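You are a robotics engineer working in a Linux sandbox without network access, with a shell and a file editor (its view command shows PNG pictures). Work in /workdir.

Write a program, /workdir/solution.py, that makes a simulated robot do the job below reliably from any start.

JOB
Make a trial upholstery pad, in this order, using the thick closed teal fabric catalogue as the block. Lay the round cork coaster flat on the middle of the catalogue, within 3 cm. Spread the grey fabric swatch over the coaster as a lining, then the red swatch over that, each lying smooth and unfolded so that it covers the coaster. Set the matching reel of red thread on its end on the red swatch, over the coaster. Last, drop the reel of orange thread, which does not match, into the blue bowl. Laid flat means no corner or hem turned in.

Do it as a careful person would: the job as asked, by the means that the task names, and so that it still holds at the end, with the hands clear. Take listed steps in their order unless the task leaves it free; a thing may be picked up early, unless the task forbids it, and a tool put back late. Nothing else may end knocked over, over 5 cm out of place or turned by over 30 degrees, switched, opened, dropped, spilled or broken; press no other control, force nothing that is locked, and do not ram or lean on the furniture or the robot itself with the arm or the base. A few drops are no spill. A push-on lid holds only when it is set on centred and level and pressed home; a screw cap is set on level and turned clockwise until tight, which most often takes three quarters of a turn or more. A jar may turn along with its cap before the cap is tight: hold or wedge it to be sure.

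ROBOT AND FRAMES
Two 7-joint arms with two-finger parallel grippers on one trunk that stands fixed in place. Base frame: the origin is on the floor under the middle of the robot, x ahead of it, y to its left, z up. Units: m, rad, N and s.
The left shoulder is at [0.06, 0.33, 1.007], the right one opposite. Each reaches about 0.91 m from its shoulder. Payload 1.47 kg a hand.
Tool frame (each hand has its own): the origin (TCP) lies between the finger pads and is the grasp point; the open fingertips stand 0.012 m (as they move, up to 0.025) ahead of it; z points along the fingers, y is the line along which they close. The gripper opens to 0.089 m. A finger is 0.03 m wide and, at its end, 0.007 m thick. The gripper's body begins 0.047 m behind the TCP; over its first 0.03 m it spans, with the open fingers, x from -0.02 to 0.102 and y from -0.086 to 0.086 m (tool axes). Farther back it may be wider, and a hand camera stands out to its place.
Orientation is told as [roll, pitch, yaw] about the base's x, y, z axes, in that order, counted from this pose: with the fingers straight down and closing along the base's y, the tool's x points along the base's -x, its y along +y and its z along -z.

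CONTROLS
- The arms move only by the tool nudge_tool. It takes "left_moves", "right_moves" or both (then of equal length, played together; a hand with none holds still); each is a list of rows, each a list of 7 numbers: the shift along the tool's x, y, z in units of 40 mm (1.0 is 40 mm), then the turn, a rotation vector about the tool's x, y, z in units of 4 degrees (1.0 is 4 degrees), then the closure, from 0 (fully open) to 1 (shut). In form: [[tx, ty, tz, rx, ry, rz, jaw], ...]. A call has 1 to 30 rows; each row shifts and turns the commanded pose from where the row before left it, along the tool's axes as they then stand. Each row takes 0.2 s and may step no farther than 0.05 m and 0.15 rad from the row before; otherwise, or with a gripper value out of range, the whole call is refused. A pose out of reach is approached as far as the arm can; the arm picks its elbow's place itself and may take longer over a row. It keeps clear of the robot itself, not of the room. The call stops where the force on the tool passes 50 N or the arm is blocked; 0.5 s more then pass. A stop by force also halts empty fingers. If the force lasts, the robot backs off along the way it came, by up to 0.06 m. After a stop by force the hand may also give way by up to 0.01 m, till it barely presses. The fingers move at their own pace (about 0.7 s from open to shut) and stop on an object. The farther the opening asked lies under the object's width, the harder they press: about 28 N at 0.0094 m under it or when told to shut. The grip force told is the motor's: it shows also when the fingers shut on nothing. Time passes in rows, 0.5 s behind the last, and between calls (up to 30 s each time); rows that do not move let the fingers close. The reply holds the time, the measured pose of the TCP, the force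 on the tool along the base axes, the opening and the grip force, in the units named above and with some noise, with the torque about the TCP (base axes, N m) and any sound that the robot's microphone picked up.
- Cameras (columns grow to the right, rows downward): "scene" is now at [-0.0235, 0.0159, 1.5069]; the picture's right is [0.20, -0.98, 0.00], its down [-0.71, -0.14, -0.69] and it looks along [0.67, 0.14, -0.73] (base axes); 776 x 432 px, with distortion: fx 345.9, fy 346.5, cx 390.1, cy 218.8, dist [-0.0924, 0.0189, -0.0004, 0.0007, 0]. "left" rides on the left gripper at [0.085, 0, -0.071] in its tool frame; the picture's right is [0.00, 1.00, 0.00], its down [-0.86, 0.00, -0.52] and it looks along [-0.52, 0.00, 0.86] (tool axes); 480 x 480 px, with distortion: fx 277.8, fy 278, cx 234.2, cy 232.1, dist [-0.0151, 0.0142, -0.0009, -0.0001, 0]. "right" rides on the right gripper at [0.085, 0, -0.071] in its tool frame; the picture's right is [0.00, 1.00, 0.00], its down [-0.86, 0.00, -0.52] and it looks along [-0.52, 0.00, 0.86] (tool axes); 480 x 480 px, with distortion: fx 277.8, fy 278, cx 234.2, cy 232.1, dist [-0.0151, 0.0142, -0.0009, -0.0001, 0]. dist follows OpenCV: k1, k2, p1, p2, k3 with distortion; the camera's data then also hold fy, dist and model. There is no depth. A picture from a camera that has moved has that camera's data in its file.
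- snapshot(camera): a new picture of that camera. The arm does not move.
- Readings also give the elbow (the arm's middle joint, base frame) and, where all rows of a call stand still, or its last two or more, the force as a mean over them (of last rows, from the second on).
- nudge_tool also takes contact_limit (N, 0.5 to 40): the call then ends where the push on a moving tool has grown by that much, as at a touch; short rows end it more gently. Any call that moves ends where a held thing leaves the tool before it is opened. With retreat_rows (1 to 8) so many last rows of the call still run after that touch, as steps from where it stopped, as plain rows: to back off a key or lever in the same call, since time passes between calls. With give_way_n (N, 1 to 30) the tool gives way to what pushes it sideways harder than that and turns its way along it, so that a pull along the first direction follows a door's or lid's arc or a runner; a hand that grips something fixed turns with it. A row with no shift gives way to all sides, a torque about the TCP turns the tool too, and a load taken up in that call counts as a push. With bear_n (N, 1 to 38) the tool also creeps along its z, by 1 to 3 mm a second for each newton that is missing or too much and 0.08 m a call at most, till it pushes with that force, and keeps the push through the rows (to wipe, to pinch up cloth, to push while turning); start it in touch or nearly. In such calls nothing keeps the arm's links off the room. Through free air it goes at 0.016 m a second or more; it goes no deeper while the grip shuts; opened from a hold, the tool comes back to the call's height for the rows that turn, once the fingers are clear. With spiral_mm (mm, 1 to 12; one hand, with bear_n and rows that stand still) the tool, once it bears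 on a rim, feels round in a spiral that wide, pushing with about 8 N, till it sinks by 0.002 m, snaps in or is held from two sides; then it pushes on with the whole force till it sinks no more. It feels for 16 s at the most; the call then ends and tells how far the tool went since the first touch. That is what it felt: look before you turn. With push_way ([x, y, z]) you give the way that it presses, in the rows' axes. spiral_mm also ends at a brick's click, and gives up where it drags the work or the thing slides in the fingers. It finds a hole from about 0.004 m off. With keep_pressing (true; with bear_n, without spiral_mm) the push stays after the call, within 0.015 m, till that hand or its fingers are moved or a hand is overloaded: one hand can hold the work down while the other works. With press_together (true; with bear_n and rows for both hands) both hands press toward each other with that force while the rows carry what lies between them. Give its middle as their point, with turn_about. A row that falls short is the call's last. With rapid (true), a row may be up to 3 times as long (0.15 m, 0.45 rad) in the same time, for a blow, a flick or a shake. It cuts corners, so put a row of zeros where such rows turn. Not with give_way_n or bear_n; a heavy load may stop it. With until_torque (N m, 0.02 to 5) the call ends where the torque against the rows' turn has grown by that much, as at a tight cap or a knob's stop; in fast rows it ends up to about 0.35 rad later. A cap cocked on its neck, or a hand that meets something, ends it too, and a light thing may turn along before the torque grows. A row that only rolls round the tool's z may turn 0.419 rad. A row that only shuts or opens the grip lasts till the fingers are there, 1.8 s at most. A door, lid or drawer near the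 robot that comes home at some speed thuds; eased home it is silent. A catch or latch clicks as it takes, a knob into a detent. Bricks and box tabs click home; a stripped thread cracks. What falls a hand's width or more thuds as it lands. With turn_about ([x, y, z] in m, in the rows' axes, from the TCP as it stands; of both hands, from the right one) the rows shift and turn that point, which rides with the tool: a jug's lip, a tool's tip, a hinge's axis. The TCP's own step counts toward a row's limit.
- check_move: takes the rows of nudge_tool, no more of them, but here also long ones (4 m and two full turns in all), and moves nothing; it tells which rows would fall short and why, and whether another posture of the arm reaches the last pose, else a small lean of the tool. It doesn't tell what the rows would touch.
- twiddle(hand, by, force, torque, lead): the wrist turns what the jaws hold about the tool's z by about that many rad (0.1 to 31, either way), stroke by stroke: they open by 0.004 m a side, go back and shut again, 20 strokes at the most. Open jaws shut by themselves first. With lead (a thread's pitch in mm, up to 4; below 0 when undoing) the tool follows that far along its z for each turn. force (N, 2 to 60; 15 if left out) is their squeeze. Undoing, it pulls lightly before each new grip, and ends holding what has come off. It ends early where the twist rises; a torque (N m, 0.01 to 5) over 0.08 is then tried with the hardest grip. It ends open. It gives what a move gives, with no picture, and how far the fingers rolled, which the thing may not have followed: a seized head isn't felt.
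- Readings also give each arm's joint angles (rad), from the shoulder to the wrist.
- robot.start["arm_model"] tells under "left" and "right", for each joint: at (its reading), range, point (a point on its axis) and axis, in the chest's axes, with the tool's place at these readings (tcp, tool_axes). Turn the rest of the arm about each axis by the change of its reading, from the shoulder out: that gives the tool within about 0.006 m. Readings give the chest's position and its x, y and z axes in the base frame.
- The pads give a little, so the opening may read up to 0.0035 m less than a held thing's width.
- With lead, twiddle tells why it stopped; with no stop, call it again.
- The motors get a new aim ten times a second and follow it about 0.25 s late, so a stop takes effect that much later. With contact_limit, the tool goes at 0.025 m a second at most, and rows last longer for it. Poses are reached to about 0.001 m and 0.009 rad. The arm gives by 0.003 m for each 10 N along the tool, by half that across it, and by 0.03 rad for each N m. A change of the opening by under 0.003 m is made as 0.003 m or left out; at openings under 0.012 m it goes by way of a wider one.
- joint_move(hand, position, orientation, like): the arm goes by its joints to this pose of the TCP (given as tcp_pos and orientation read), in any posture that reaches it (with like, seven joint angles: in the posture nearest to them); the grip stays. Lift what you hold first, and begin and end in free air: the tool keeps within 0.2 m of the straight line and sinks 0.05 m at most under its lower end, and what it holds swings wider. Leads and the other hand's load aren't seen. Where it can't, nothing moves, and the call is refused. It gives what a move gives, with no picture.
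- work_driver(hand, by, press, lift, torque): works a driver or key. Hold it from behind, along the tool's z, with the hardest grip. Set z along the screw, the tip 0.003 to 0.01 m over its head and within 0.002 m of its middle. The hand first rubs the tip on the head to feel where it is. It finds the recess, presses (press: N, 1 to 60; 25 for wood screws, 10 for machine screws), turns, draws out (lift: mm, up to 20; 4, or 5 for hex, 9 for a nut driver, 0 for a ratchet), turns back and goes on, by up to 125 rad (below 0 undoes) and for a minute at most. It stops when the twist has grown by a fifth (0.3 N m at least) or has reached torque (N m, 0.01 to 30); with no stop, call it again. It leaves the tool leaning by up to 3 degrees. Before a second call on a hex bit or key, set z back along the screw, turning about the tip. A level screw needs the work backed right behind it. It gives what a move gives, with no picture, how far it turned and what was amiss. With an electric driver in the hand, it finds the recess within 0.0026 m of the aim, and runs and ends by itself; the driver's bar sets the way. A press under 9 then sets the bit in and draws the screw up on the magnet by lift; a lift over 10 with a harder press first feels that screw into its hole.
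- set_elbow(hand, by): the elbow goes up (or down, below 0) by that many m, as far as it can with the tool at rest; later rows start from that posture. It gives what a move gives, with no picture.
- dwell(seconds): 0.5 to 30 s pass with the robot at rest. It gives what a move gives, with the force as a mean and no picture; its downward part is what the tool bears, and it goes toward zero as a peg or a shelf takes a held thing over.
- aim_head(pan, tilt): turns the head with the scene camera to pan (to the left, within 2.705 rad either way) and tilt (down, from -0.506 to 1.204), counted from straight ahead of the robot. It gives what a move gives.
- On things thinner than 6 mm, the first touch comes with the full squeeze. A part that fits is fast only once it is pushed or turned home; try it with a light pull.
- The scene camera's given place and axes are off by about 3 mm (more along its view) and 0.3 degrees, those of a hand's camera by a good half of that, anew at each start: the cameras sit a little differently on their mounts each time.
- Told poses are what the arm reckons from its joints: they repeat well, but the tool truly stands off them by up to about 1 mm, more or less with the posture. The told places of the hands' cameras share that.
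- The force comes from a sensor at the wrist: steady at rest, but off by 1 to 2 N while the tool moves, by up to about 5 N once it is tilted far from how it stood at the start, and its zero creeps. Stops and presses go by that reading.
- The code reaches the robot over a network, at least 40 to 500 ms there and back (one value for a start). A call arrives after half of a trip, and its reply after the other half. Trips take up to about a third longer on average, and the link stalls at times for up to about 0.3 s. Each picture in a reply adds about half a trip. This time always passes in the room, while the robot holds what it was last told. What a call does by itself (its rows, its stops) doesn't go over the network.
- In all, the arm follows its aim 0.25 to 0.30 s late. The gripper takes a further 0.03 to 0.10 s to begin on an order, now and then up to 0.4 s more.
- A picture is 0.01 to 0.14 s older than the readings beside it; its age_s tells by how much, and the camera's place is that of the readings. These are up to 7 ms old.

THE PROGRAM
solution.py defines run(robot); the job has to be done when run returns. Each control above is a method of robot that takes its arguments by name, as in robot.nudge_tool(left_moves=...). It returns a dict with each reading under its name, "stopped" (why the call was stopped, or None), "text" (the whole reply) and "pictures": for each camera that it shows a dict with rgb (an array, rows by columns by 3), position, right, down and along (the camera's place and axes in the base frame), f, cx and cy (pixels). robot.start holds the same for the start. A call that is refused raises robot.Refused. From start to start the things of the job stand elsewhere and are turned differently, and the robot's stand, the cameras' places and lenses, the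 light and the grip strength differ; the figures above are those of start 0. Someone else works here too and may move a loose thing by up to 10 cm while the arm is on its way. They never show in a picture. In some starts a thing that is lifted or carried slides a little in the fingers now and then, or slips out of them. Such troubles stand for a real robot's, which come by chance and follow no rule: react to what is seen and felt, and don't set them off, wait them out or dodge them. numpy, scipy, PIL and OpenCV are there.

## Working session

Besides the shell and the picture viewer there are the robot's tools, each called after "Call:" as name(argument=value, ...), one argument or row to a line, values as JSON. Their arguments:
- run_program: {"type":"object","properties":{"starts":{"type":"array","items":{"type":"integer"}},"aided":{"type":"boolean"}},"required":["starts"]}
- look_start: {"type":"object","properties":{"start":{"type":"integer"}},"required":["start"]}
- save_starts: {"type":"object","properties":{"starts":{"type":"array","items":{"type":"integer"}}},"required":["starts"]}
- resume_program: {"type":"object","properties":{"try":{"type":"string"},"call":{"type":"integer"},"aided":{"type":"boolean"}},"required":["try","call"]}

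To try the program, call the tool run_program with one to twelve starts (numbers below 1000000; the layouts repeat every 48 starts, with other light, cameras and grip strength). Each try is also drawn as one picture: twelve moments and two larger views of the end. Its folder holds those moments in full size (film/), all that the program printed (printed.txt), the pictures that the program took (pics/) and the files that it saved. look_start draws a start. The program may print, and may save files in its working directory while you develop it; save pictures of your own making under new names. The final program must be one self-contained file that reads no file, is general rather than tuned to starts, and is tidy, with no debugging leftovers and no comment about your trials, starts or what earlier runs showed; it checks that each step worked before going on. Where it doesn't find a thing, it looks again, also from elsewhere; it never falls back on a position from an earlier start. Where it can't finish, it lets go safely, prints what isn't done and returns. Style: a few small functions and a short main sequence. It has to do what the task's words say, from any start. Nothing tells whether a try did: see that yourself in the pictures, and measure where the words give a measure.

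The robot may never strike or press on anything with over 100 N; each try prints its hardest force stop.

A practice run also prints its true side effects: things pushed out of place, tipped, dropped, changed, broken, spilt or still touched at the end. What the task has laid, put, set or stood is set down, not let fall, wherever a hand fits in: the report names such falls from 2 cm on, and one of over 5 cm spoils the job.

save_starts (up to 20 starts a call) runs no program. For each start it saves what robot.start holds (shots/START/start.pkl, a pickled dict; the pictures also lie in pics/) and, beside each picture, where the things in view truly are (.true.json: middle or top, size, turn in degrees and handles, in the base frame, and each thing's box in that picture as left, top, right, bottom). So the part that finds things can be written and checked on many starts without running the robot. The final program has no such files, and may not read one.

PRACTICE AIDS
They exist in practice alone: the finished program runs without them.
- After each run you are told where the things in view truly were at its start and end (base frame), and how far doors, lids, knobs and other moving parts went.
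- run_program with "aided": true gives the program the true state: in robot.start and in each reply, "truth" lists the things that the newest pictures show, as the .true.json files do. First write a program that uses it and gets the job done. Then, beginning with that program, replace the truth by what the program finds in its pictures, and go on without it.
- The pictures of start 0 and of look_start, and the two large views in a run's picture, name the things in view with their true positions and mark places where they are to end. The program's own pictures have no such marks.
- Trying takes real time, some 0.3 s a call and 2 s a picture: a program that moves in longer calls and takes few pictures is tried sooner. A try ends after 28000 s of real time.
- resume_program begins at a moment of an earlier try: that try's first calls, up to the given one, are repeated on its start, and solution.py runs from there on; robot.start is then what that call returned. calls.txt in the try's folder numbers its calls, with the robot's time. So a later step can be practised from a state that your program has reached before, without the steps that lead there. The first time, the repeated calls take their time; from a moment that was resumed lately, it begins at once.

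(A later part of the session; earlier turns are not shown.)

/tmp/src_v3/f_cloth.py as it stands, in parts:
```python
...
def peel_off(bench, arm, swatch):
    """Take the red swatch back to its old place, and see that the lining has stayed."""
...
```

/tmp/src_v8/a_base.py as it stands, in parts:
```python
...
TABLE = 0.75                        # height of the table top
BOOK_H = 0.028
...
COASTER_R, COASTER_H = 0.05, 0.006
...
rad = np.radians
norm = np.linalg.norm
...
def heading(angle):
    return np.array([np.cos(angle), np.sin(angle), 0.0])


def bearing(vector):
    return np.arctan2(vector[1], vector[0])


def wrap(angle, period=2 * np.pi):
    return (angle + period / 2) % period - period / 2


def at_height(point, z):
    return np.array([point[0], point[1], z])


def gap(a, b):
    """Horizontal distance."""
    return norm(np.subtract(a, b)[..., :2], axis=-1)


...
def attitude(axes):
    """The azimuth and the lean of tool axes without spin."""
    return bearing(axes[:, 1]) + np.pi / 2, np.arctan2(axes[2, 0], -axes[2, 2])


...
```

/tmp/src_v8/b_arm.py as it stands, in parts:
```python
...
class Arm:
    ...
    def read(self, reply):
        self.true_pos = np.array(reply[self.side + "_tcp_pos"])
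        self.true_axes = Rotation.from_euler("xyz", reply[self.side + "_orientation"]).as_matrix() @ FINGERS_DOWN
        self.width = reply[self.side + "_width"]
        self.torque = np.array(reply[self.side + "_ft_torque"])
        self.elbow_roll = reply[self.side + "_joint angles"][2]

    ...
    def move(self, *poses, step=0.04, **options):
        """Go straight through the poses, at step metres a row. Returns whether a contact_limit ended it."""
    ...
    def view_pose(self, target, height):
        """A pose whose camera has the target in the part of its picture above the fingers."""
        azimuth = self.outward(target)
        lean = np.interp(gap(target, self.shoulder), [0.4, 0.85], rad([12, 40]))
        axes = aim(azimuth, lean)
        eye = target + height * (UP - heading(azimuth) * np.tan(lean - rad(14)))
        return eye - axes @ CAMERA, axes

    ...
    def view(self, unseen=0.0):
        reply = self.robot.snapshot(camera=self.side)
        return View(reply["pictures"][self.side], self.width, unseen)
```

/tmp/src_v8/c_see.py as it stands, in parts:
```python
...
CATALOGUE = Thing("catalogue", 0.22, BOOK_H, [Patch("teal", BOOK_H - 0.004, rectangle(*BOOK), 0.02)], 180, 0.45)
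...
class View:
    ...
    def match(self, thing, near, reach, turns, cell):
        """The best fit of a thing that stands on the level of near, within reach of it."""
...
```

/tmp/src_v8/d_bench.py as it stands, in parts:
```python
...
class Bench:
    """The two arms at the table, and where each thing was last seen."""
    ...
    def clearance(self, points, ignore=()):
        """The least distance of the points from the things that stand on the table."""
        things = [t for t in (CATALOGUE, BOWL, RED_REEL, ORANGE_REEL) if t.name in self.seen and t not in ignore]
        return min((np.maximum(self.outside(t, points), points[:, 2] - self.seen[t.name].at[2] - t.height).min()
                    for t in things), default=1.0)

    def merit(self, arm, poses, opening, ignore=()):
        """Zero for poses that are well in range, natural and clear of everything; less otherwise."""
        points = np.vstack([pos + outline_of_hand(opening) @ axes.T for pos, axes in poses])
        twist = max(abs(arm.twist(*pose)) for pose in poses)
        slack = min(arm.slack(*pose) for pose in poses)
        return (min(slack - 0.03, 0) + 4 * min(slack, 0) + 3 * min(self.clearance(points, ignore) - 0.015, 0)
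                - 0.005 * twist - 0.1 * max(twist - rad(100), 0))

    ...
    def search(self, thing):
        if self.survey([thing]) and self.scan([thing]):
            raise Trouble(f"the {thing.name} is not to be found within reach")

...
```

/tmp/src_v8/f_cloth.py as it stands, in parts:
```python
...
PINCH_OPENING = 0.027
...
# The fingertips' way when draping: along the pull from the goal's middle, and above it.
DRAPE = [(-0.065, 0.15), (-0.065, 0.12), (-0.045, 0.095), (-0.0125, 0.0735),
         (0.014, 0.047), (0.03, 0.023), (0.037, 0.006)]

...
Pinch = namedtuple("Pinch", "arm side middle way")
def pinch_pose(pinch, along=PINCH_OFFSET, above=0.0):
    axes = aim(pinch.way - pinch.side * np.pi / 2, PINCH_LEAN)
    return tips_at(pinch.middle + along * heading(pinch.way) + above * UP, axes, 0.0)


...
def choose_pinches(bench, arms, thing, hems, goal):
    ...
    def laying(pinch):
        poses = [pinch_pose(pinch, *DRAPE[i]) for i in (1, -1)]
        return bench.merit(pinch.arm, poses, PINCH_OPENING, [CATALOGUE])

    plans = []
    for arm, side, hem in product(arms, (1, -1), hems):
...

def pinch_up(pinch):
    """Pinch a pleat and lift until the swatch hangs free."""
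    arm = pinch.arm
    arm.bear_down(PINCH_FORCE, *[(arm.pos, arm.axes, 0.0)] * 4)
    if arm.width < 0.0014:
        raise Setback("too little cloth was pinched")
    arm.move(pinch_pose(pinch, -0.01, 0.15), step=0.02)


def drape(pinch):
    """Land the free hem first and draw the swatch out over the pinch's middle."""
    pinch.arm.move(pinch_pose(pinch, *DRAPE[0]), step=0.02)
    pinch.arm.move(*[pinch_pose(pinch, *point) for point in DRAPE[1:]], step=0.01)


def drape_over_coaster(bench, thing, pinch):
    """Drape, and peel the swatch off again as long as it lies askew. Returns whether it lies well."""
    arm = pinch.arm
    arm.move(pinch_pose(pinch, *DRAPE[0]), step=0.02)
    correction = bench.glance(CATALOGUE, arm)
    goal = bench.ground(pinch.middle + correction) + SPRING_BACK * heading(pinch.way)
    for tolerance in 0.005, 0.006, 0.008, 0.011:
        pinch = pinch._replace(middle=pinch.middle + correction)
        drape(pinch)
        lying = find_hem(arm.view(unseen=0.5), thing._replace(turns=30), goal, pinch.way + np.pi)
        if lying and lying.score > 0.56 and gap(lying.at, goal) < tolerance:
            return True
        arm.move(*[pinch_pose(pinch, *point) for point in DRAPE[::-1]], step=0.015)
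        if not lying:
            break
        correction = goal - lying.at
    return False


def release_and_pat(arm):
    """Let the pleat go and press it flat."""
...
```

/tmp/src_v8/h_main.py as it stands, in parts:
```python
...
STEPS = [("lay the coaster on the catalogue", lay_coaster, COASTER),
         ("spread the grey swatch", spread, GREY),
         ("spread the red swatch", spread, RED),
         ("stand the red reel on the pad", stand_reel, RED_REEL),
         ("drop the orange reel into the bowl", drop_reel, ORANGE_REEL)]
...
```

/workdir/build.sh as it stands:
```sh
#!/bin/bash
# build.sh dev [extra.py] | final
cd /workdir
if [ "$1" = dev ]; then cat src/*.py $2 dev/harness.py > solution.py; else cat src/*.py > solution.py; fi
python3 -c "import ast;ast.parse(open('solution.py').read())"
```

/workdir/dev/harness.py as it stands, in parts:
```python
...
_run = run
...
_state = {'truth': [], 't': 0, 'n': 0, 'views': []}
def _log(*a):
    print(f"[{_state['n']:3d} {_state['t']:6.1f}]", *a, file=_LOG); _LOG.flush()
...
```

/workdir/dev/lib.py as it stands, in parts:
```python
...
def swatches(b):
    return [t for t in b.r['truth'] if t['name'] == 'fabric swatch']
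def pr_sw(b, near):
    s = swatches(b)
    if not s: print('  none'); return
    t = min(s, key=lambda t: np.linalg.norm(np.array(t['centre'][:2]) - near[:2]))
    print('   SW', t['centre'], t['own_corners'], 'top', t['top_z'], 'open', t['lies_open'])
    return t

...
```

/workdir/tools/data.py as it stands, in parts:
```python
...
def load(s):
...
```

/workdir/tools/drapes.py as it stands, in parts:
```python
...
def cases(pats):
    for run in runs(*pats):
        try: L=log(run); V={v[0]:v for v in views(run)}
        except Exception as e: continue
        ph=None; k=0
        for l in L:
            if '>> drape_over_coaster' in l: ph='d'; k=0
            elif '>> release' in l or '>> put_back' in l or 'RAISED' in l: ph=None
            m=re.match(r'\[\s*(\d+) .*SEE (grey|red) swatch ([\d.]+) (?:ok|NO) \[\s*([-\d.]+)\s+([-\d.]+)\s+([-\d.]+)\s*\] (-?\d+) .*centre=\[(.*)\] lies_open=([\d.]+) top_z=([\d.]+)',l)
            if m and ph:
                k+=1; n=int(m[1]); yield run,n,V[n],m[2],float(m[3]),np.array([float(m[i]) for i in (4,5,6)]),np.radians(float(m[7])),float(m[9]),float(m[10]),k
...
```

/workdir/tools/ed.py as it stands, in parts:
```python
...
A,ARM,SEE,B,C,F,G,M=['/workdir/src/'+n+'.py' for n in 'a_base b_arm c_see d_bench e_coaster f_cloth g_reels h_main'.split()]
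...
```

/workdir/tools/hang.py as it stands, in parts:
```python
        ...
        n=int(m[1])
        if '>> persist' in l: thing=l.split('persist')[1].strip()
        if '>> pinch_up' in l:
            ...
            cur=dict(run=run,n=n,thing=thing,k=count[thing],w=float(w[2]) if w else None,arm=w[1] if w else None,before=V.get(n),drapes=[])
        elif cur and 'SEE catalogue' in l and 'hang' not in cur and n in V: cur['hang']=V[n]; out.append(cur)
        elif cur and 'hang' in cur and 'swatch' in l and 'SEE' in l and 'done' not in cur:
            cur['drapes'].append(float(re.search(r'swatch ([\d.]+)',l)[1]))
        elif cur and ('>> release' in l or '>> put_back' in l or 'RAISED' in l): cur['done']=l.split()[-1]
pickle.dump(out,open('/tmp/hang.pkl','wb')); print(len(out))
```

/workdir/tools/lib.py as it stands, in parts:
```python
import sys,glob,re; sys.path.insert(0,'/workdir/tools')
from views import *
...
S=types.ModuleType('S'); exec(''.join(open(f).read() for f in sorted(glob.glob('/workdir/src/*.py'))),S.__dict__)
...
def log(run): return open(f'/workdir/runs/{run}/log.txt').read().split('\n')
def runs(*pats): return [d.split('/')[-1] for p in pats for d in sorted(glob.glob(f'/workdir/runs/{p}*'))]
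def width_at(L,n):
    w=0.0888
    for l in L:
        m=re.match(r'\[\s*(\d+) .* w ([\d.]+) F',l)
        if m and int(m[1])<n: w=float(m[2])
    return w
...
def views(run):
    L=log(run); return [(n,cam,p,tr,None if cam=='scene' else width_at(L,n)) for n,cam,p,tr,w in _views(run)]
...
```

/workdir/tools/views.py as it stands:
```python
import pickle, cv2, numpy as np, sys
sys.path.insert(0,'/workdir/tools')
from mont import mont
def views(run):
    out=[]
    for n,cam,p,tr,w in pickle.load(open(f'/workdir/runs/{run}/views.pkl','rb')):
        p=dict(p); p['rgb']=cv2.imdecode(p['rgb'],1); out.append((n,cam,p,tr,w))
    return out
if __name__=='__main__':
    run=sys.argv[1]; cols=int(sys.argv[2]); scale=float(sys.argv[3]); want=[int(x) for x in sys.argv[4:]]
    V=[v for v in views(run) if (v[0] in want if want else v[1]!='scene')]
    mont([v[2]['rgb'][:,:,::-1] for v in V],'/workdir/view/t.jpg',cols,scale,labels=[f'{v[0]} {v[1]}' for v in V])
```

```bash
cd /workdir && cat tools/ed.py | head -20; python3 - <<'E'
p='/workdir/src/f_cloth.py'; s=open(p).read()
def sub(a,b):
    global s
    assert s.count(a)==1,a
    s=s.replace(a,b)
sub('''DRAPE = [(-0.065, 0.15), (-0.065, 0.12), (-0.045, 0.095), (-0.0125, 0.0735),
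         (0.014, 0.047), (0.03, 0.023), (0.037, 0.006)]''','''DRAPE = [(-0.1, 0.15), (-0.1, 0.115), (-0.08, 0.09), (-0.04, 0.075), (-0.0125, 0.065),
         (0.014, 0.047), (0.03, 0.023), (0.037, 0.006)]''')
sub('''        return bench.merit(pinch.arm, poses, PINCH_OPENING, [CATALOGUE])

    plans''','''        free_hem = pinch.middle + np.array([0.12 * heading(pinch.way + rad(k)) for k in (150, 165, 180, 195, 210)])
        brushing = max(0.02 - bench.clearance(free_hem, [CATALOGUE]), 0)
        return bench.merit(pinch.arm, poses, PINCH_OPENING, [CATALOGUE]) - brushing

    plans''')
sub('''def pinch_up(pinch):
    """Pinch a pleat and lift until the swatch hangs free."""
''','''def peel_off(pinch):
    """Lift the pleat until the swatch hangs free."""
    pinch.arm.move(pinch_pose(pinch, -0.01, 0.15), step=0.02)


def pinch_up(pinch):
''')
sub('''    arm.move(pinch_pose(pinch, -0.01, 0.15), step=0.02)


def drape(''','''    peel_off(pinch)


def drape(''')
sub('''    """Land the free hem first and draw the swatch out over the pinch's middle."""''','''    """Land the free hem first, trail it until it is straight and lay the swatch over the pinch's middle."""''')
sub('''        arm.move(*[pinch_pose(pinch, *point) for point in DRAPE[::-1]], step=0.015)
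''','''        peel_off(pinch)
''')
open(p,'w').write(s)
E
cat > dev/cloth_only.py <<'E'

def _experiment(robot):
    STEPS[3:] = []
    _run(robot)
E
cat > tools/cloth.py <<'E'
"""cloth.py NNN...: per swatch, the drapes (score, true offset along/across the pull) and how it ended"""
import sys; sys.path.insert(0,'/workdir/tools')
from lib import *
A=[]
for run in runs(*sys.argv[1:]):
    L=log(run); V={v[0]:v for v in views(run)}; out=''; ph=None; hang=None
    for i,l in enumerate(L):
        m=re.match(r'\[\s*(\d+) ',l)
        if not m: continue
        n=int(m[1])
        if '>> persist' in l and 'swatch' in l: out+=' || '+l.split()[-2]
        if '>> drape_over_coaster' in l: ph='d'; k=0; out+=' P'
        elif '>> put_back' in l: ph=None; out+=' BACK'
        elif 'RAISED' in l and 'pinch_up' in l: out+=' thin'
        elif '>> release' in l or 'RAISED' in l: ph=None
        if ph and 'SEE catalogue' in l and n in V:
            ts=[t for t in V[n][3] if t['name']=='fabric swatch' and t['centre'][2]>0.82]
            if ts: c=np.array(ts[0]['own_corners']); c=c[np.argsort(c[:,2])[:2]]; out+='(%.0f)'%(1000*np.linalg.norm(c[0]-c[1]))
        m=re.match(r'.*SEE (grey|red) swatch ([\d.]+) (?:ok|NO) \[\s*([-\d.]+)\s+([-\d.]+)\s+([-\d.]+)\s*\] (-?\d+)',l)
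        if m and ph:
            co=[t for v in V.values() if v[0]<=n for t in v[3] if t['name']=='coaster'][-1]; co=np.array(co.get('centre',co.get('top')))
            az=S.bearing(np.array(V[n][2]['right']))+np.pi/2; way=max((az+s*np.pi/2 for s in (1,-1)),key=lambda w:abs(S.wrap(w-np.radians(float(m[6])))))
            d=(np.array([float(m[j]) for j in (3,4,5)])-co)*1000; o=(d@S.heading(way),d@S.heading(az)); k+=1
            out+=' %s[%.0f,%.0f]'%(m[2][1:],*o)
            if k==1: A.append((m[1],*o))
    v=[l for l in L if 'VERDICT' in l]
    print(run[-3:],out,'=>',' '.join(re.findall(r'margin (-?\d+) open ([\d.]+) top ([\d.]+)',v[0]).__repr__().replace("'",'').replace(',','').split()) if v else 'no verdict', 'slips '+re.search(r'slips (\d+)',v[0])[1] if v else '')
for c in 'grey','red':
    a=np.array([x[1:] for x in A if x[0]==c]); print(c,len(a),'first drape along/across: median',np.median(a,0),'sd',a.std(0))
E
./build.sh dev dev/cloth_only.py; python3 tools/cloth.py 050 | cut -c1-220
```

```text
def sub(path, old, new, count=1):
    s=open(path).read(); assert old in s, (path, old); open(path,'w').write(s.replace(old,new,count))
def between(path, a, b=None):
    s=open(path).read(); i=s.index(a); return s[i:s.index(b,i) if b else None]
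A,ARM,SEE,B,C,F,G,M=['/workdir/src/'+n+'.py' for n in 'a_base b_arm c_see d_bench e_coaster f_cloth g_reels h_main'.split()]
H='/workdir/dev/harness.py'
144  || grey P(101) .62[-0,-11] .64[4,1] || red P(130) .67[8,1] => [(10 1.0 0.787) (7 1.0 0.791)] slips 0
145  || grey P(119) .71[13,2] .72[9,6] || red P(119) .64[5,-3] .64[3,3] => [(10 1.0 0.789) (12 1.0 0.791)] slips 0
146  || grey P(98) .71[-4,-1] .67[6,-0] || red P(83) .45[31,-14] BACK || grey P(107) .62[39,8] .63[10,-1] BACK || grey BACK || grey P(124) .51[51,-1] .52[-12,-13] .52[2,1] .51[18,11] BACK || grey P(124) .50[52,-2] .52[-1
147  || grey P(129) .67[6,-1] || red P(129) .63[5,-7] .63[4,-1] => [(8 1.0 0.79) (5 1.0 0.794)] slips 0
148  || grey P(123) .66[5,-2] .67[6,2] || red P(128) .61[1,-3] .61[5,1] => [(8 1.0 0.787) (11 1.0 0.79)] slips 0
149  || grey P(102) .62[15,-8] .67[2,1] || red P(119) .61[5,-7] .61[1,-2] => [(5 1.0 0.789) (9 1.0 0.792)] slips 0
150  || grey P(128) .81[9,6] .80[9,-0] || red P(129) .62[6,-9] .63[8,1] => [(11 1.0 0.788) (9 1.0 0.791)] slips 0
151  || grey P(128) .74[5,4] .72[8,-1] || red P(115) .65[2,-4] => [(9 1.0 0.787) (10 1.0 0.791)] slips 1
152  || grey P(125) .65[11,-4] .64[6,-4] || red P(127) .57[14,-8] .58[8,-3] => [(12 1.0 0.79) (12 1.0 0.792)] slips 0
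153  || grey thin P(128) .70[7,-0] || red P(129) .72[8,5] .72[7,-0] => [(11 1.0 0.788) (11 1.0 0.792)] slips 0
154  || grey P(125) .77[4,10] .76[5,6] || red P(113) .55[7,-12] .56[3,-2] => [(13 1.0 0.787) (11 1.0 0.792)] slips 0
155  || grey P(129) .67[6,-1] || red P(129) .62[1,-5] .62[4,-0] => [(12 1.0 0.789) (9 1.0 0.79)] slips 0
grey 12 first drape along/across: median [ 6.218 -0.553] sd [5.051 5.492]
red 21 first drape along/across: median [13.811 -5.052] sd [22.024  5.33 ]
```

Call:
run_program(
  starts=[160,161,162,163,164,165,166,167,168,169,170,171],
  aided=true,
)

```text
start 160: the program ran to its end; ended at 234 s after 116 calls; force stops 0; side effects: none; picture: runs/064_start160/film.png
truly, at the start (base frame, m): coaster middle [0.583, 0.29, 0.753], turned -127.0 degrees; fabric catalogue middle [0.519, -0.074, 0.764], turned -75.0 degrees; fabric swatch middle [0.796, 0.039, 0.751], its own corners [[0.729, 0.103, 0.751], [0.733, -0.026, 0.751], [0.862, -0.024, 0.751], [0.858, 0.105, 0.751]], 100% lying open; coaster top [0.583, 0.29, 0.756], turned -127.0 degrees; fabric swatch middle [0.796, -0.121, 0.751], its own corners [[0.734, -0.052, 0.752], [0.728, -0.182, 0.751], [0.857, -0.189, 0.751], [0.863, -0.059, 0.751]], 100% lying open; thread spool middle [0.599, -0.262, 0.771], turned -164.0 degrees; thread spool middle [0.482, -0.29, 0.771], turned -104.0 degrees; slop bowl middle [0.56, -0.465, 0.793], turned -39.0 degrees; fabric catalogue cover middle [0.522, -0.073, 0.776], turned to -0.0 degrees (shut 0.0, open 178.0)
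truly, at the end (base frame, m): fabric catalogue middle [0.519, -0.074, 0.764], turned -75.0 degrees; fabric swatch middle [0.521, -0.072, 0.783], its own corners [[0.566, 0.007, 0.779], [0.442, -0.028, 0.779], [0.477, -0.152, 0.779], [0.6, -0.113, 0.779]], 100% lying open; coaster top [0.521, -0.074, 0.784], turned -105.0 degrees; fabric swatch middle [0.519, -0.073, 0.785], its own corners [[0.435, -0.039, 0.78], [0.487, -0.157, 0.779], [0.604, -0.104, 0.78], [0.547, 0.011, 0.779]], 100% lying open; thread spool middle [0.599, -0.262, 0.771], turned -164.0 degrees; thread spool middle [0.482, -0.29, 0.771], turned -104.0 degrees; slop bowl middle [0.56, -0.465, 0.793], turned -39.0 degrees
truly, parts that move: fabric catalogue cover turns from 0 (shut) to 178 (open) degrees: -0 at the start, -0 to -0 on the way, -0 at the end; sewing drawer slides from 0 (shut) to 320 (open) mm: 0 at the start, 0 to 0 on the way, 0 at the end; sticky lint roll turns from 0 (shut) to 360 (open) degrees: -0 at the start, -0 to -0 on the way, -0 at the end; dial turns from 0 (shut) to 355 (open) degrees: 0 at the start, 0 to 0 on the way, 0 at the end

start 161: the program ran to its end; ended at 267 s after 157 calls; force stops 0; side effects: none; picture: runs/064_start161/film.png
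truly, at the start (base frame, m): coaster middle [0.631, 0.46, 0.753], turned -89.0 degrees; fabric catalogue middle [0.582, 0.278, 0.764], turned -3.0 degrees; fabric swatch middle [0.796, 0.139, 0.751], its own corners [[0.729, 0.203, 0.751], [0.733, 0.074, 0.751], [0.862, 0.076, 0.751], [0.858, 0.205, 0.751]], 100% lying open; coaster top [0.631, 0.46, 0.756], turned -89.0 degrees; fabric swatch middle [0.796, -0.021, 0.751], its own corners [[0.734, 0.047, 0.752], [0.728, -0.082, 0.751], [0.857, -0.089, 0.751], [0.863, 0.04, 0.751]], 100% lying open; thread spool middle [0.592, -0.128, 0.771], turned 96.0 degrees; thread spool middle [0.472, 0.014, 0.771], turned 7.0 degrees; slop bowl middle [0.602, -0.279, 0.793], turned -146.0 degrees
truly, at the end (base frame, m): fabric catalogue middle [0.582, 0.278, 0.764], turned -3.0 degrees; fabric swatch middle [0.591, 0.278, 0.783], its own corners [[0.511, 0.323, 0.779], [0.55, 0.2, 0.779], [0.667, 0.231, 0.779], [0.636, 0.357, 0.779]], 100% lying open; coaster top [0.588, 0.276, 0.784], turned -81.0 degrees; fabric swatch middle [0.591, 0.28, 0.785], its own corners [[0.539, 0.354, 0.779], [0.519, 0.227, 0.779], [0.645, 0.208, 0.779], [0.661, 0.336, 0.779]], 100% lying open; thread spool middle [0.592, -0.128, 0.771], turned 96.0 degrees; thread spool middle [0.472, 0.014, 0.771], turned 7.0 degrees; slop bowl middle [0.602, -0.279, 0.793], turned -146.0 degrees
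truly, parts that move: fabric catalogue cover turns from 0 (shut) to 178 (open) degrees: -0 at the start, -0 to -0 on the way, -0 at the end; sewing drawer slides from 0 (shut) to 320 (open) mm: 0 at the start, 0 to 0 on the way, 0 at the end; sticky lint roll turns from 0 (shut) to 360 (open) degrees: -0 at the start, -0 to -0 on the way, -0 at the end; dial turns from 0 (shut) to 355 (open) degrees: 0 at the start, 0 to 0 on the way, 0 at the end

start 162: the program ran to its end; ended at 214 s after 117 calls; force stops 0; side effects: none; picture: runs/064_start162/film.png
truly, at the start (base frame, m): coaster middle [0.56, 0.315, 0.753], turned -57.0 degrees; fabric catalogue middle [0.587, -0.09, 0.764], turned 13.0 degrees; fabric swatch middle [0.796, 0.039, 0.751], its own corners [[0.729, 0.103, 0.751], [0.733, -0.026, 0.751], [0.862, -0.024, 0.751], [0.858, 0.105, 0.751]], 100% lying open; coaster top [0.56, 0.315, 0.756], turned -57.0 degrees; fabric swatch middle [0.796, -0.121, 0.751], its own corners [[0.734, -0.053, 0.752], [0.728, -0.182, 0.751], [0.857, -0.189, 0.751], [0.863, -0.06, 0.751]], 100% lying open; thread spool middle [0.693, -0.319, 0.771], turned -123.0 degrees; thread spool middle [0.612, -0.234, 0.771], turned -36.0 degrees; slop bowl middle [0.553, -0.359, 0.793], turned -11.0 degrees; fabric catalogue cover middle [0.587, -0.086, 0.776], turned to -0.0 degrees (shut 0.0, open 178.0)
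truly, at the end (base frame, m): fabric catalogue middle [0.587, -0.09, 0.764], turned 13.0 degrees; fabric swatch middle [0.589, -0.088, 0.783], its own corners [[0.642, -0.014, 0.779], [0.514, -0.037, 0.779], [0.538, -0.164, 0.779], [0.664, -0.136, 0.779]], 100% lying open; coaster top [0.588, -0.09, 0.784], turned -36.0 degrees; fabric swatch middle [0.593, -0.09, 0.785], its own corners [[0.507, -0.056, 0.78], [0.561, -0.173, 0.779], [0.675, -0.125, 0.779], [0.626, -0.006, 0.779]], 100% lying open; thread spool middle [0.693, -0.319, 0.771], turned -123.0 degrees; thread spool middle [0.612, -0.234, 0.771], turned -36.0 degrees; slop bowl middle [0.553, -0.359, 0.793], turned -11.0 degrees
truly, parts that move: fabric catalogue cover turns from 0 (shut) to 178 (open) degrees: -0 at the start, -0 to -0 on the way, -0 at the end; sewing drawer slides from 0 (shut) to 320 (open) mm: 0 at the start, 0 to 0 on the way, 0 at the end; sticky lint roll turns from 0 (shut) to 360 (open) degrees: -0 at the start, -0 to -0 on the way, -0 at the end; dial turns from 0 (shut) to 355 (open) degrees: 0 at the start, 0 to 0 on the way, 0 at the end

start 163: the program ran to its end; ended at 274 s after 145 calls; force stops 0; side effects: none; picture: runs/064_start163/film.png
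truly, at the start (base frame, m): coaster middle [0.541, 0.187, 0.753], turned -146.0 degrees; fabric catalogue middle [0.621, -0.177, 0.764], turned 16.0 degrees; fabric swatch middle [0.846, 0.039, 0.751], its own corners [[0.779, 0.103, 0.751], [0.783, -0.026, 0.751], [0.912, -0.024, 0.751], [0.908, 0.105, 0.751]], 100% lying open; coaster top [0.541, 0.187, 0.756], turned -146.0 degrees; fabric swatch middle [0.846, -0.121, 0.751], its own corners [[0.784, -0.053, 0.752], [0.778, -0.182, 0.751], [0.907, -0.189, 0.751], [0.913, -0.06, 0.751]], 100% lying open; thread spool middle [0.518, -0.411, 0.771], turned -176.0 degrees; thread spool middle [0.673, -0.493, 0.771], turned 96.0 degrees; slop bowl middle [0.615, -0.636, 0.793], turned 82.0 degrees; fabric catalogue cover middle [0.62, -0.173, 0.776], turned to -0.0 degrees (shut 0.0, open 178.0)
truly, at the end (base frame, m): fabric catalogue middle [0.621, -0.177, 0.764], turned 16.0 degrees; fabric swatch middle [0.62, -0.185, 0.783], its own corners [[0.639, -0.096, 0.779], [0.531, -0.167, 0.779], [0.603, -0.274, 0.779], [0.708, -0.2, 0.779]], 100% lying open; coaster top [0.623, -0.182, 0.784], turned -101.0 degrees; fabric swatch middle [0.625, -0.185, 0.785], its own corners [[0.54, -0.148, 0.781], [0.589, -0.267, 0.78], [0.706, -0.223, 0.779], [0.661, -0.103, 0.779]], 100% lying open; thread spool middle [0.518, -0.411, 0.771], turned -176.0 degrees; thread spool middle [0.673, -0.493, 0.771], turned 96.0 degrees; slop bowl middle [0.615, -0.636, 0.793], turned 82.0 degrees
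truly, parts that move: fabric catalogue cover turns from 0 (shut) to 178 (open) degrees: -0 at the start, -0 to -0 on the way, -0 at the end; sewing drawer slides from 0 (shut) to 320 (open) mm: 0 at the start, 0 to 0 on the way, 0 at the end; sticky lint roll turns from 0 (shut) to 360 (open) degrees: -0 at the start, -0 to -0 on the way, -0 at the end; dial turns from 0 (shut) to 355 (open) degrees: 0 at the start, 0 to 0 on the way, 0 at the end

start 164: the program ran to its end; ended at 211 s after 108 calls; force stops 0; side effects: none; picture: runs/064_start164/film.png
truly, at the start (base frame, m): coaster middle [0.648, 0.324, 0.753], turned 96.0 degrees; fabric catalogue middle [0.536, 0.103, 0.764], turned 91.0 degrees; fabric swatch middle [0.796, 0.089, 0.751], its own corners [[0.729, 0.153, 0.751], [0.733, 0.024, 0.751], [0.862, 0.026, 0.751], [0.858, 0.155, 0.751]], 100% lying open; coaster top [0.648, 0.324, 0.756], turned 96.0 degrees; fabric swatch middle [0.796, -0.071, 0.751], its own corners [[0.734, -0.003, 0.752], [0.728, -0.132, 0.751], [0.857, -0.139, 0.751], [0.863, -0.01, 0.751]], 100% lying open; thread spool middle [0.541, -0.263, 0.771], turned -71.0 degrees; thread spool middle [0.7, -0.251, 0.771], turned -23.0 degrees; slop bowl middle [0.523, -0.559, 0.793], turned -40.0 degrees; fabric catalogue cover middle [0.532, 0.103, 0.776], turned to -0.0 degrees (shut 0.0, open 178.0); spare sofa leg middle [0.8, -0.26, 0.879], turned -86.0 degrees
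truly, at the end (base frame, m): fabric catalogue middle [0.536, 0.103, 0.764], turned 91.0 degrees; fabric swatch middle [0.536, 0.1, 0.783], its own corners [[0.468, 0.162, 0.779], [0.477, 0.033, 0.779], [0.602, 0.038, 0.779], [0.596, 0.168, 0.779]], 100% lying open; coaster top [0.537, 0.102, 0.784], turned 121.0 degrees; fabric swatch middle [0.536, 0.109, 0.785], its own corners [[0.475, 0.177, 0.78], [0.47, 0.048, 0.78], [0.598, 0.042, 0.781], [0.599, 0.171, 0.78]], 100% lying open; thread spool middle [0.541, -0.263, 0.771], turned -71.0 degrees; thread spool middle [0.7, -0.251, 0.771], turned -23.0 degrees; slop bowl middle [0.523, -0.559, 0.793], turned -40.0 degrees
truly, parts that move: fabric catalogue cover turns from 0 (shut) to 178 (open) degrees: -0 at the start, -0 to -0 on the way, -0 at the end; sewing drawer slides from 0 (shut) to 320 (open) mm: 0 at the start, 0 to 0 on the way, 0 at the end; sticky lint roll turns from 0 (shut) to 360 (open) degrees: -0 at the start, -0 to -0 on the way, -0 at the end; dial turns from 0 (shut) to 355 (open) degrees: 0 at the start, 0 to 0 on the way, 0 at the end

start 165: the program ran to its end; ended at 226 s after 117 calls; force stops 0; side effects: none; picture: runs/064_start165/film.png
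truly, at the start (base frame, m): coaster middle [0.563, 0.353, 0.753], turned 31.0 degrees; fabric catalogue middle [0.532, -0.018, 0.764], turned 63.0 degrees; fabric swatch middle [0.796, 0.089, 0.751], its own corners [[0.729, 0.153, 0.751], [0.733, 0.024, 0.751], [0.862, 0.026, 0.751], [0.858, 0.155, 0.751]], 100% lying open; coaster top [0.563, 0.353, 0.756], turned 31.0 degrees; fabric swatch middle [0.796, -0.071, 0.751], its own corners [[0.734, -0.002, 0.752], [0.728, -0.132, 0.751], [0.857, -0.139, 0.751], [0.863, -0.009, 0.751]], 100% lying open; thread spool middle [0.48, -0.23, 0.771], turned -48.0 degrees; thread spool middle [0.696, -0.206, 0.771], turned 36.0 degrees; slop bowl middle [0.616, -0.333, 0.793], turned -178.0 degrees; fabric catalogue cover middle [0.529, -0.016, 0.776], turned to -0.0 degrees (shut 0.0, open 178.0)
truly, at the end (base frame, m): coaster middle [0.535, -0.018, 0.781], turned 54.0 degrees; fabric catalogue middle [0.532, -0.018, 0.764], turned 63.0 degrees; fabric swatch middle [0.538, -0.015, 0.783], its own corners [[0.495, 0.066, 0.779], [0.46, -0.058, 0.779], [0.577, -0.096, 0.779], [0.618, 0.026, 0.779]], 100% lying open; coaster top [0.535, -0.018, 0.784], turned 54.0 degrees; fabric swatch middle [0.543, -0.017, 0.786], its own corners [[0.459, -0.053, 0.781], [0.579, -0.098, 0.78], [0.627, 0.017, 0.779], [0.507, 0.066, 0.78]], 100% lying open; thread spool middle [0.48, -0.23, 0.771], turned -48.0 degrees; thread spool middle [0.696, -0.206, 0.771], turned 36.0 degrees; slop bowl middle [0.616, -0.333, 0.793], turned -178.0 degrees
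truly, parts that move: fabric catalogue cover turns from 0 (shut) to 178 (open) degrees: -0 at the start, -0 to -0 on the way, -0 at the end; sewing drawer slides from 0 (shut) to 320 (open) mm: 0 at the start, 0 to 0 on the way, 0 at the end; sticky lint roll turns from 0 (shut) to 360 (open) degrees: -0 at the start, -0 to -0 on the way, -0 at the end; dial turns from 0 (shut) to 355 (open) degrees: 0 at the start, 0 to 0 on the way, 0 at the end

start 166: the program ran to its end; ended at 200 s after 109 calls; force stops 0; side effects: none; picture: runs/064_start166/film.png
truly, at the start (base frame, m): coaster middle [0.474, 0.394, 0.753], turned 37.0 degrees; fabric catalogue middle [0.501, 0.151, 0.764], turned 89.0 degrees; fabric swatch middle [0.746, 0.139, 0.751], its own corners [[0.679, 0.203, 0.751], [0.683, 0.074, 0.751], [0.812, 0.076, 0.751], [0.808, 0.205, 0.751]], 100% lying open; coaster top [0.474, 0.394, 0.756], turned 37.0 degrees; fabric swatch middle [0.746, -0.021, 0.751], its own corners [[0.684, 0.047, 0.752], [0.678, -0.082, 0.751], [0.807, -0.089, 0.751], [0.813, 0.04, 0.751]], 100% lying open; thread spool middle [0.643, -0.175, 0.771], turned -97.0 degrees; thread spool middle [0.447, -0.105, 0.771], turned 73.0 degrees; slop bowl middle [0.508, -0.493, 0.793], turned -26.0 degrees; fabric catalogue cover middle [0.497, 0.151, 0.776], turned to -0.0 degrees (shut 0.0, open 178.0); spare sofa leg middle [0.75, -0.21, 0.879], turned -86.0 degrees
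truly, at the end (base frame, m): fabric catalogue middle [0.501, 0.151, 0.764], turned 89.0 degrees; fabric swatch middle [0.497, 0.14, 0.783], its own corners [[0.426, 0.199, 0.779], [0.439, 0.071, 0.779], [0.565, 0.081, 0.779], [0.554, 0.209, 0.779]], 100% lying open; coaster top [0.502, 0.145, 0.784], turned 58.0 degrees; fabric swatch middle [0.5, 0.143, 0.785], its own corners [[0.425, 0.196, 0.781], [0.451, 0.069, 0.781], [0.572, 0.089, 0.78], [0.552, 0.217, 0.78]], 100% lying open; thread spool middle [0.643, -0.175, 0.771], turned -97.0 degrees; thread spool middle [0.447, -0.105, 0.771], turned 73.0 degrees; slop bowl middle [0.508, -0.493, 0.793], turned -26.0 degrees
truly, parts that move: fabric catalogue cover turns from 0 (shut) to 178 (open) degrees: -0 at the start, -0 to -0 on the way, -0 at the end; sewing drawer slides from 0 (shut) to 320 (open) mm: 0 at the start, 0 to 0 on the way, 0 at the end; sticky lint roll turns from 0 (shut) to 360 (open) degrees: -0 at the start, -0 to -0 on the way, -0 at the end; dial turns from 0 (shut) to 355 (open) degrees: 0 at the start, 0 to 0 on the way, 0 at the end

start 167: the program ran to its end; ended at 234 s after 127 calls; force stops 0; side effects: none; picture: runs/064_start167/film.png
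truly, at the start (base frame, m): coaster middle [0.56, 0.466, 0.753], turned -94.0 degrees; fabric catalogue middle [0.556, 0.046, 0.764], turned -124.0 degrees; fabric swatch middle [0.796, 0.089, 0.751], its own corners [[0.729, 0.153, 0.751], [0.733, 0.024, 0.751], [0.862, 0.026, 0.751], [0.858, 0.155, 0.751]], 100% lying open; coaster top [0.56, 0.466, 0.756], turned -94.0 degrees; fabric swatch middle [0.796, -0.071, 0.751], its own corners [[0.734, -0.002, 0.752], [0.728, -0.132, 0.751], [0.857, -0.139, 0.751], [0.863, -0.009, 0.751]], 100% lying open; thread spool middle [0.688, -0.27, 0.771], turned 18.0 degrees; thread spool middle [0.7, -0.137, 0.771], turned -10.0 degrees; slop bowl middle [0.525, -0.366, 0.793], turned -39.0 degrees; fabric catalogue cover middle [0.559, 0.044, 0.776], turned to -0.0 degrees (shut 0.0, open 178.0)
truly, at the end (base frame, m): fabric catalogue middle [0.556, 0.046, 0.764], turned -124.0 degrees; fabric swatch middle [0.555, 0.043, 0.783], its own corners [[0.531, 0.131, 0.779], [0.468, 0.018, 0.779], [0.58, -0.045, 0.779], [0.64, 0.069, 0.779]], 100% lying open; coaster top [0.555, 0.043, 0.784], turned -64.0 degrees; fabric swatch middle [0.55, 0.046, 0.785], its own corners [[0.46, 0.036, 0.779], [0.561, -0.044, 0.78], [0.64, 0.058, 0.78], [0.536, 0.134, 0.78]], 100% lying open; thread spool middle [0.688, -0.27, 0.771], turned 18.0 degrees; thread spool middle [0.7, -0.137, 0.771], turned -10.0 degrees; slop bowl middle [0.525, -0.366, 0.793], turned -39.0 degrees
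truly, parts that move: fabric catalogue cover turns from 0 (shut) to 178 (open) degrees: -0 at the start, -0 to -0 on the way, -0 at the end; sewing drawer slides from 0 (shut) to 320 (open) mm: 0 at the start, 0 to 0 on the way, 0 at the end; sticky lint roll turns from 0 (shut) to 360 (open) degrees: -0 at the start, -0 to -0 on the way, -0 at the end; dial turns from 0 (shut) to 355 (open) degrees: 0 at the start, 0 to 0 on the way, 0 at the end

start 168: the program ran to its end; ended at 212 s after 119 calls; force stops 0; side effects: none; picture: runs/064_start168/film.png
truly, at the start (base frame, m): coaster middle [0.498, 0.349, 0.753], turned -76.0 degrees; fabric catalogue middle [0.486, -0.081, 0.764], turned -93.0 degrees; fabric swatch middle [0.746, 0.039, 0.751], its own corners [[0.679, 0.103, 0.751], [0.683, -0.026, 0.751], [0.812, -0.024, 0.751], [0.808, 0.105, 0.751]], 100% lying open; coaster top [0.498, 0.349, 0.756], turned -76.0 degrees; fabric swatch middle [0.746, -0.121, 0.751], its own corners [[0.684, -0.053, 0.752], [0.678, -0.182, 0.751], [0.807, -0.189, 0.751], [0.813, -0.06, 0.751]], 100% lying open; thread spool middle [0.561, -0.369, 0.771], turned -107.0 degrees; thread spool middle [0.416, -0.383, 0.771], turned 13.0 degrees; slop bowl middle [0.463, -0.558, 0.793], turned 136.0 degrees; fabric catalogue cover middle [0.49, -0.081, 0.776], turned to -0.0 degrees (shut 0.0, open 178.0); spare sofa leg middle [0.75, -0.31, 0.879], turned -86.0 degrees; spare corner block middle [0.75, -0.31, 0.769], turned -86.0 degrees
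truly, at the end (base frame, m): coaster middle [0.487, -0.083, 0.781], turned -50.0 degrees; fabric catalogue middle [0.486, -0.081, 0.764], turned -93.0 degrees; fabric swatch middle [0.487, -0.081, 0.783], its own corners [[0.423, -0.015, 0.779], [0.423, -0.144, 0.779], [0.548, -0.148, 0.779], [0.551, -0.019, 0.779]], 100% lying open; coaster top [0.487, -0.083, 0.784], turned -50.0 degrees; fabric swatch middle [0.485, -0.08, 0.786], its own corners [[0.422, -0.016, 0.781], [0.424, -0.145, 0.781], [0.552, -0.142, 0.781], [0.543, -0.013, 0.78]], 100% lying open; thread spool middle [0.561, -0.369, 0.771], turned -107.0 degrees; thread spool middle [0.416, -0.383, 0.771], turned 13.0 degrees; slop bowl middle [0.463, -0.558, 0.793], turned 136.0 degrees
truly, parts that move: fabric catalogue cover turns from 0 (shut) to 178 (open) degrees: -0 at the start, -0 to -0 on the way, -0 at the end; sewing drawer slides from 0 (shut) to 320 (open) mm: 0 at the start, 0 to 0 on the way, 0 at the end; sticky lint roll turns from 0 (shut) to 360 (open) degrees: -0 at the start, -0 to -0 on the way, -0 at the end; dial turns from 0 (shut) to 355 (open) degrees: 0 at the start, 0 to 0 on the way, 0 at the end

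start 169: the program ran to its end; ended at 232 s after 115 calls; force stops 0; side effects: none; picture: runs/064_start169/film.png
truly, at the start (base frame, m): coaster middle [0.504, 0.419, 0.753], turned -159.0 degrees; fabric catalogue middle [0.504, 0.053, 0.764], turned -176.0 degrees; fabric swatch middle [0.746, 0.139, 0.751], its own corners [[0.679, 0.203, 0.751], [0.683, 0.074, 0.751], [0.812, 0.076, 0.751], [0.808, 0.205, 0.751]], 100% lying open; coaster top [0.504, 0.419, 0.756], turned -159.0 degrees; fabric swatch middle [0.746, -0.021, 0.751], its own corners [[0.684, 0.047, 0.752], [0.678, -0.082, 0.751], [0.807, -0.089, 0.751], [0.813, 0.04, 0.751]], 100% lying open; thread spool middle [0.409, -0.237, 0.771], turned 72.0 degrees; thread spool middle [0.579, -0.118, 0.771], turned -35.0 degrees; slop bowl middle [0.452, -0.388, 0.793], turned -14.0 degrees; fabric catalogue cover middle [0.504, 0.05, 0.776], turned to -0.0 degrees (shut 0.0, open 178.0)
truly, at the end (base frame, m): fabric catalogue middle [0.504, 0.053, 0.764], turned -176.0 degrees; fabric swatch middle [0.508, 0.047, 0.783], its own corners [[0.437, 0.106, 0.779], [0.451, -0.023, 0.779], [0.577, -0.011, 0.779], [0.565, 0.117, 0.779]], 100% lying open; coaster top [0.508, 0.052, 0.784], turned -136.0 degrees; fabric swatch middle [0.506, 0.044, 0.785], its own corners [[0.431, 0.097, 0.78], [0.456, -0.03, 0.78], [0.578, -0.01, 0.78], [0.558, 0.118, 0.781]], 100% lying open; thread spool middle [0.409, -0.237, 0.771], turned 72.0 degrees; thread spool middle [0.579, -0.118, 0.771], turned -35.0 degrees; slop bowl middle [0.452, -0.388, 0.793], turned -14.0 degrees
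truly, parts that move: fabric catalogue cover turns from 0 (shut) to 178 (open) degrees: -0 at the start, -0 to -0 on the way, -0 at the end; sewing drawer slides from 0 (shut) to 320 (open) mm: 0 at the start, 0 to 0 on the way, 0 at the end; sticky lint roll turns from 0 (shut) to 360 (open) degrees: -0 at the start, -0 to -0 on the way, -0 at the end; dial turns from 0 (shut) to 355 (open) degrees: 0 at the start, 0 to 0 on the way, 0 at the end

start 170: the program ran to its end; ended at 214 s after 111 calls; force stops 0; side effects: none; picture: runs/064_start170/film.png
truly, at the start (base frame, m): coaster middle [0.568, 0.347, 0.753], turned 118.0 degrees; fabric catalogue middle [0.538, 0.074, 0.764], turned 177.0 degrees; fabric swatch middle [0.796, 0.089, 0.751], its own corners [[0.729, 0.153, 0.751], [0.733, 0.024, 0.751], [0.862, 0.026, 0.751], [0.858, 0.155, 0.751]], 100% lying open; coaster top [0.568, 0.347, 0.756], turned 118.0 degrees; fabric swatch middle [0.796, -0.071, 0.751], its own corners [[0.734, -0.003, 0.752], [0.728, -0.132, 0.751], [0.857, -0.139, 0.751], [0.863, -0.01, 0.751]], 100% lying open; thread spool middle [0.641, -0.126, 0.771], turned 144.0 degrees; thread spool middle [0.584, -0.209, 0.771], turned -145.0 degrees; slop bowl middle [0.584, -0.496, 0.793], turned -134.0 degrees; fabric catalogue cover middle [0.538, 0.071, 0.776], turned to -0.0 degrees (shut 0.0, open 178.0)
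truly, at the end (base frame, m): fabric catalogue middle [0.538, 0.074, 0.764], turned 177.0 degrees; fabric swatch middle [0.54, 0.075, 0.783], its own corners [[0.474, 0.138, 0.779], [0.479, 0.009, 0.779], [0.603, 0.01, 0.779], [0.603, 0.14, 0.779]], 100% lying open; coaster top [0.543, 0.074, 0.784], turned 140.0 degrees; fabric swatch middle [0.539, 0.08, 0.785], its own corners [[0.484, 0.153, 0.78], [0.468, 0.025, 0.779], [0.595, 0.009, 0.781], [0.608, 0.137, 0.78]], 100% lying open; thread spool middle [0.641, -0.126, 0.771], turned 144.0 degrees; thread spool middle [0.584, -0.209, 0.771], turned -145.0 degrees; slop bowl middle [0.584, -0.496, 0.793], turned -134.0 degrees
truly, parts that move: fabric catalogue cover turns from 0 (shut) to 178 (open) degrees: -0 at the start, -0 to -0 on the way, -0 at the end; sewing drawer slides from 0 (shut) to 320 (open) mm: 0 at the start, 0 to 0 on the way, 0 at the end; sticky lint roll turns from 0 (shut) to 360 (open) degrees: -0 at the start, -0 to -0 on the way, -0 at the end; dial turns from 0 (shut) to 355 (open) degrees: 0 at the start, 0 to 0 on the way, 0 at the end

start 171: the program ran to its end; ended at 247 s after 131 calls; force stops 0; side effects: none; picture: runs/064_start171/film.png
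truly, at the start (base frame, m): coaster middle [0.631, 0.316, 0.753], turned -122.0 degrees; fabric catalogue middle [0.546, 0.03, 0.764], turned 31.0 degrees; fabric swatch middle [0.796, 0.089, 0.751], its own corners [[0.729, 0.153, 0.751], [0.733, 0.024, 0.751], [0.862, 0.026, 0.751], [0.858, 0.155, 0.751]], 100% lying open; coaster top [0.631, 0.316, 0.756], turned -122.0 degrees; fabric swatch middle [0.796, -0.071, 0.751], its own corners [[0.734, -0.003, 0.752], [0.728, -0.132, 0.751], [0.857, -0.139, 0.751], [0.863, -0.01, 0.751]], 100% lying open; thread spool middle [0.475, -0.248, 0.771], turned -154.0 degrees; thread spool middle [0.62, -0.33, 0.771], turned -24.0 degrees; slop bowl middle [0.567, -0.474, 0.793], turned 125.0 degrees; fabric catalogue cover middle [0.544, 0.033, 0.776], turned to -0.0 degrees (shut 0.0, open 178.0); spare sofa leg middle [0.8, -0.26, 0.879], turned -86.0 degrees
truly, at the end (base frame, m): fabric catalogue middle [0.546, 0.03, 0.764], turned 31.0 degrees; fabric swatch middle [0.551, 0.036, 0.783], its own corners [[0.58, 0.122, 0.779], [0.465, 0.063, 0.779], [0.525, -0.051, 0.779], [0.636, 0.014, 0.779]], 100% lying open; coaster top [0.548, 0.029, 0.784], turned -100.0 degrees; fabric swatch middle [0.551, 0.031, 0.786], its own corners [[0.461, 0.041, 0.779], [0.542, -0.059, 0.779], [0.642, 0.023, 0.78], [0.557, 0.119, 0.779]], 100% lying open; thread spool middle [0.475, -0.248, 0.771], turned -154.0 degrees; thread spool middle [0.62, -0.33, 0.771], turned -24.0 degrees; slop bowl middle [0.567, -0.474, 0.793], turned 125.0 degrees
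truly, parts that move: fabric catalogue cover turns from 0 (shut) to 178 (open) degrees: -0 at the start, -0 to -0 on the way, -0 at the end; sewing drawer slides from 0 (shut) to 320 (open) mm: 0 at the start, 0 to 0 on the way, 0 at the end; sticky lint roll turns from 0 (shut) to 360 (open) degrees: -0 at the start, -0 to -0 on the way, -0 at the end; dial turns from 0 (shut) to 355 (open) degrees: 0 at the start, 0 to 0 on the way, 0 at the end
```

```bash
cd /workdir && python3 tools/cloth.py 064 | cut -c1-240
```

```text
160  || grey P(123) .72[6,-0] || red P(129) .77[9,7] .75[10,-0] => [(11 1.0 0.788) (11 1.0 0.791)] slips 0
161  || grey P(123) .60[5,-11] .59[3,-1] || red P(121) .61[11,-5] .62[8,1] => [(9 1.0 0.789) (9 1.0 0.792)] slips 0
162  || grey P(128) .66[9,-3] || red P(127) .60[3,-10] .60[3,0] => [(11 1.0 0.789) (9 1.0 0.791)] slips 0
163  || grey P(123) .87[12,12] .87[9,1] || red P(121) .64[1,-2] => [(11 1.0 0.788) (11 1.0 0.789)] slips 0
164  || grey P(129) .68[6,-2] || red P(124) .62[8,0] => [(12 1.0 0.788) (7 1.0 0.791)] slips 0
165  || grey P(96) .64[12,-4] .65[6,-1] || red P(123) .64[7,-2] .64[6,3] => [(11 1.0 0.79) (7 1.0 0.792)] slips 0
166  || grey P(129) .67[5,-5] || red P(117) .60[10,-6] .60[7,-1] => [(7 1.0 0.787) (11 1.0 0.791)] slips 0
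167  || grey P(128) .73[2,2] || red P(129) .64[5,0] => [(13 1.0 0.788) (8 1.0 0.791)] slips 0
168  || grey P(129) .67[6,-5] || red P(94) .69[7,4] .71[6,-1] => [(12 1.0 0.789) (11 1.0 0.792)] slips 0
169  || grey P(129) .69[5,-0] || red P(118) .63[8,-3] => [(10 1.0 0.787) (7 1.0 0.791)] slips 0
170  || grey P(120) .69[3,-2] || red P(129) .63[7,-4] => [(10 1.0 0.789) (8 1.0 0.791)] slips 0
171  || grey thin P(105) .65[8,-3] || red P(129) .73[8,5] .73[8,1] => [(7 1.0 0.79) (10 1.0 0.792)] slips 0
grey 12 first drape along/across: median [ 6.091 -2.595] sd [3.003 5.089]
red 12 first drape along/across: median [ 7.47  -2.361] sd [2.614 4.493]
```

```bash
cd /workdir && python3 - <<'E'
import pickle,sys; sys.path.insert(0,'tools')
from lib import *
H=pickle.load(open('/tmp/hang.pkl','rb'))
C=pickle.load(open('/tmp/drapes.pkl','rb'))
for h in H:
    if h['k']!=1 or h['run'][:3]<'033': continue
    n=h['hang'][0]
    c=[c for c in C if c[0]==h['run'] and 0<c[1]-n<5]
    if not c: continue
    v=c[0][2]; ts=[t for t in v[3] if t['name']=='fabric swatch' and S.gap(t['centre'],c[0][5])<0.06]; t=max(ts,key=lambda t:t['top_z'])
    if t['lies_open']<0.78:
        line=open(f"runs/{h['run']}/calls.txt").read().split('\n')[n-1]
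        print(h['run'],h['thing'],h['arm'],'w',h['w'],n,line,'open',t['lies_open'],h['drapes'],h.get('done'), 'camz',h['hang'][2]['position'][2])
E
cat > dev/y7.py <<'E'

def _look(robot, arm, note, at):
    arm.view()
    for t in _state['truth']:
        if t['name'] == 'fabric swatch' and gap(t['centre'], at) < 0.09:
            c = np.array(t['own_corners']); _log('LOOK', note, np.round(1000 * (np.array(t['centre']) - at)), 'open', t['lies_open'], 'top', t['top_z'], 'sides', np.round(1000 * norm(c - np.roll(c, -1, 0), axis=1)))
def _experiment(robot):
    bench = Bench(robot); arm = min(bench.arms, key=lambda a: a.width); bench.parked = set(bench.arms) - {arm}
    arm.opening = 0.0
    az = attitude(arm.axes)[0]; tips = arm.pos + arm.axes @ [-0.015, 0, 0.0244]
    arm.view(); book = [t for t in _state['truth'] if t['name'] == 'fabric catalogue'][0]['centre']
    side = 1 if (book - tips) @ heading(az + np.pi / 2) > 0 else -1; way = az + side * np.pi / 2
    lay = Pinch(arm, side, at_height(tips + 0.065 * heading(way), TABLE + BOOK_H + COASTER_H), way)
    drape(lay); _look(robot, arm, 'down', lay.middle)
    release_and_pat(arm)
    arm.move(arm.view_pose(lay.middle, 0.28)); _look(robot, arm, 'released', lay.middle)
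def _verdict(robot): pass
E
./build.sh dev dev/y7.py
```

```text
035_start38 coaster l w 0.002 53 53 115.3 s nudge_tool open 0.71 [0.73, 0.72] release_and_pat camz 1.0689
036_start22 red swatch l w 0.0028 117 117 242.6 s snapshot open 0.67 [0.48] release_and_pat camz 1.069
036_start9 red swatch l w 0.0051 86 86 161.0 s snapshot open 0.67 [0.61, 0.61] release_and_pat camz 1.0689
041_start108 red swatch r w 0.0024 107 107 213.6 s snapshot open 0.66 [0.48] release_and_pat camz 1.0687
048_start128 grey swatch l w 0.0029 64 64 114.6 s snapshot open 0.62 [0.54] release_and_pat camz 1.0695
048_start128 coaster l w 0.0055 115 115 206.4 s snapshot open 0.75 [0.62, 0.62] release_and_pat camz 1.0699
048_start129 grey swatch l w 0.0021 64 64 117.3 s snapshot open 0.76 [0.46] release_and_pat camz 1.0687
048_start131 red swatch r w 0.0019 99 99 190.5 s snapshot open 0.58 [0.44] release_and_pat camz 1.0687
048_start133 red swatch r w 0.0026 95 95 176.9 s snapshot open 0.64 [0.5] release_and_pat camz 1.0696
049_start136 red swatch r w 0.0024 99 99 204.6 s snapshot open 0.61 [0.45] release_and_pat camz 1.0687
050_start146 red swatch r w 0.0043 101 101 187.2 s snapshot open 0.57 [0.45] release_and_pat camz 1.0694
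```

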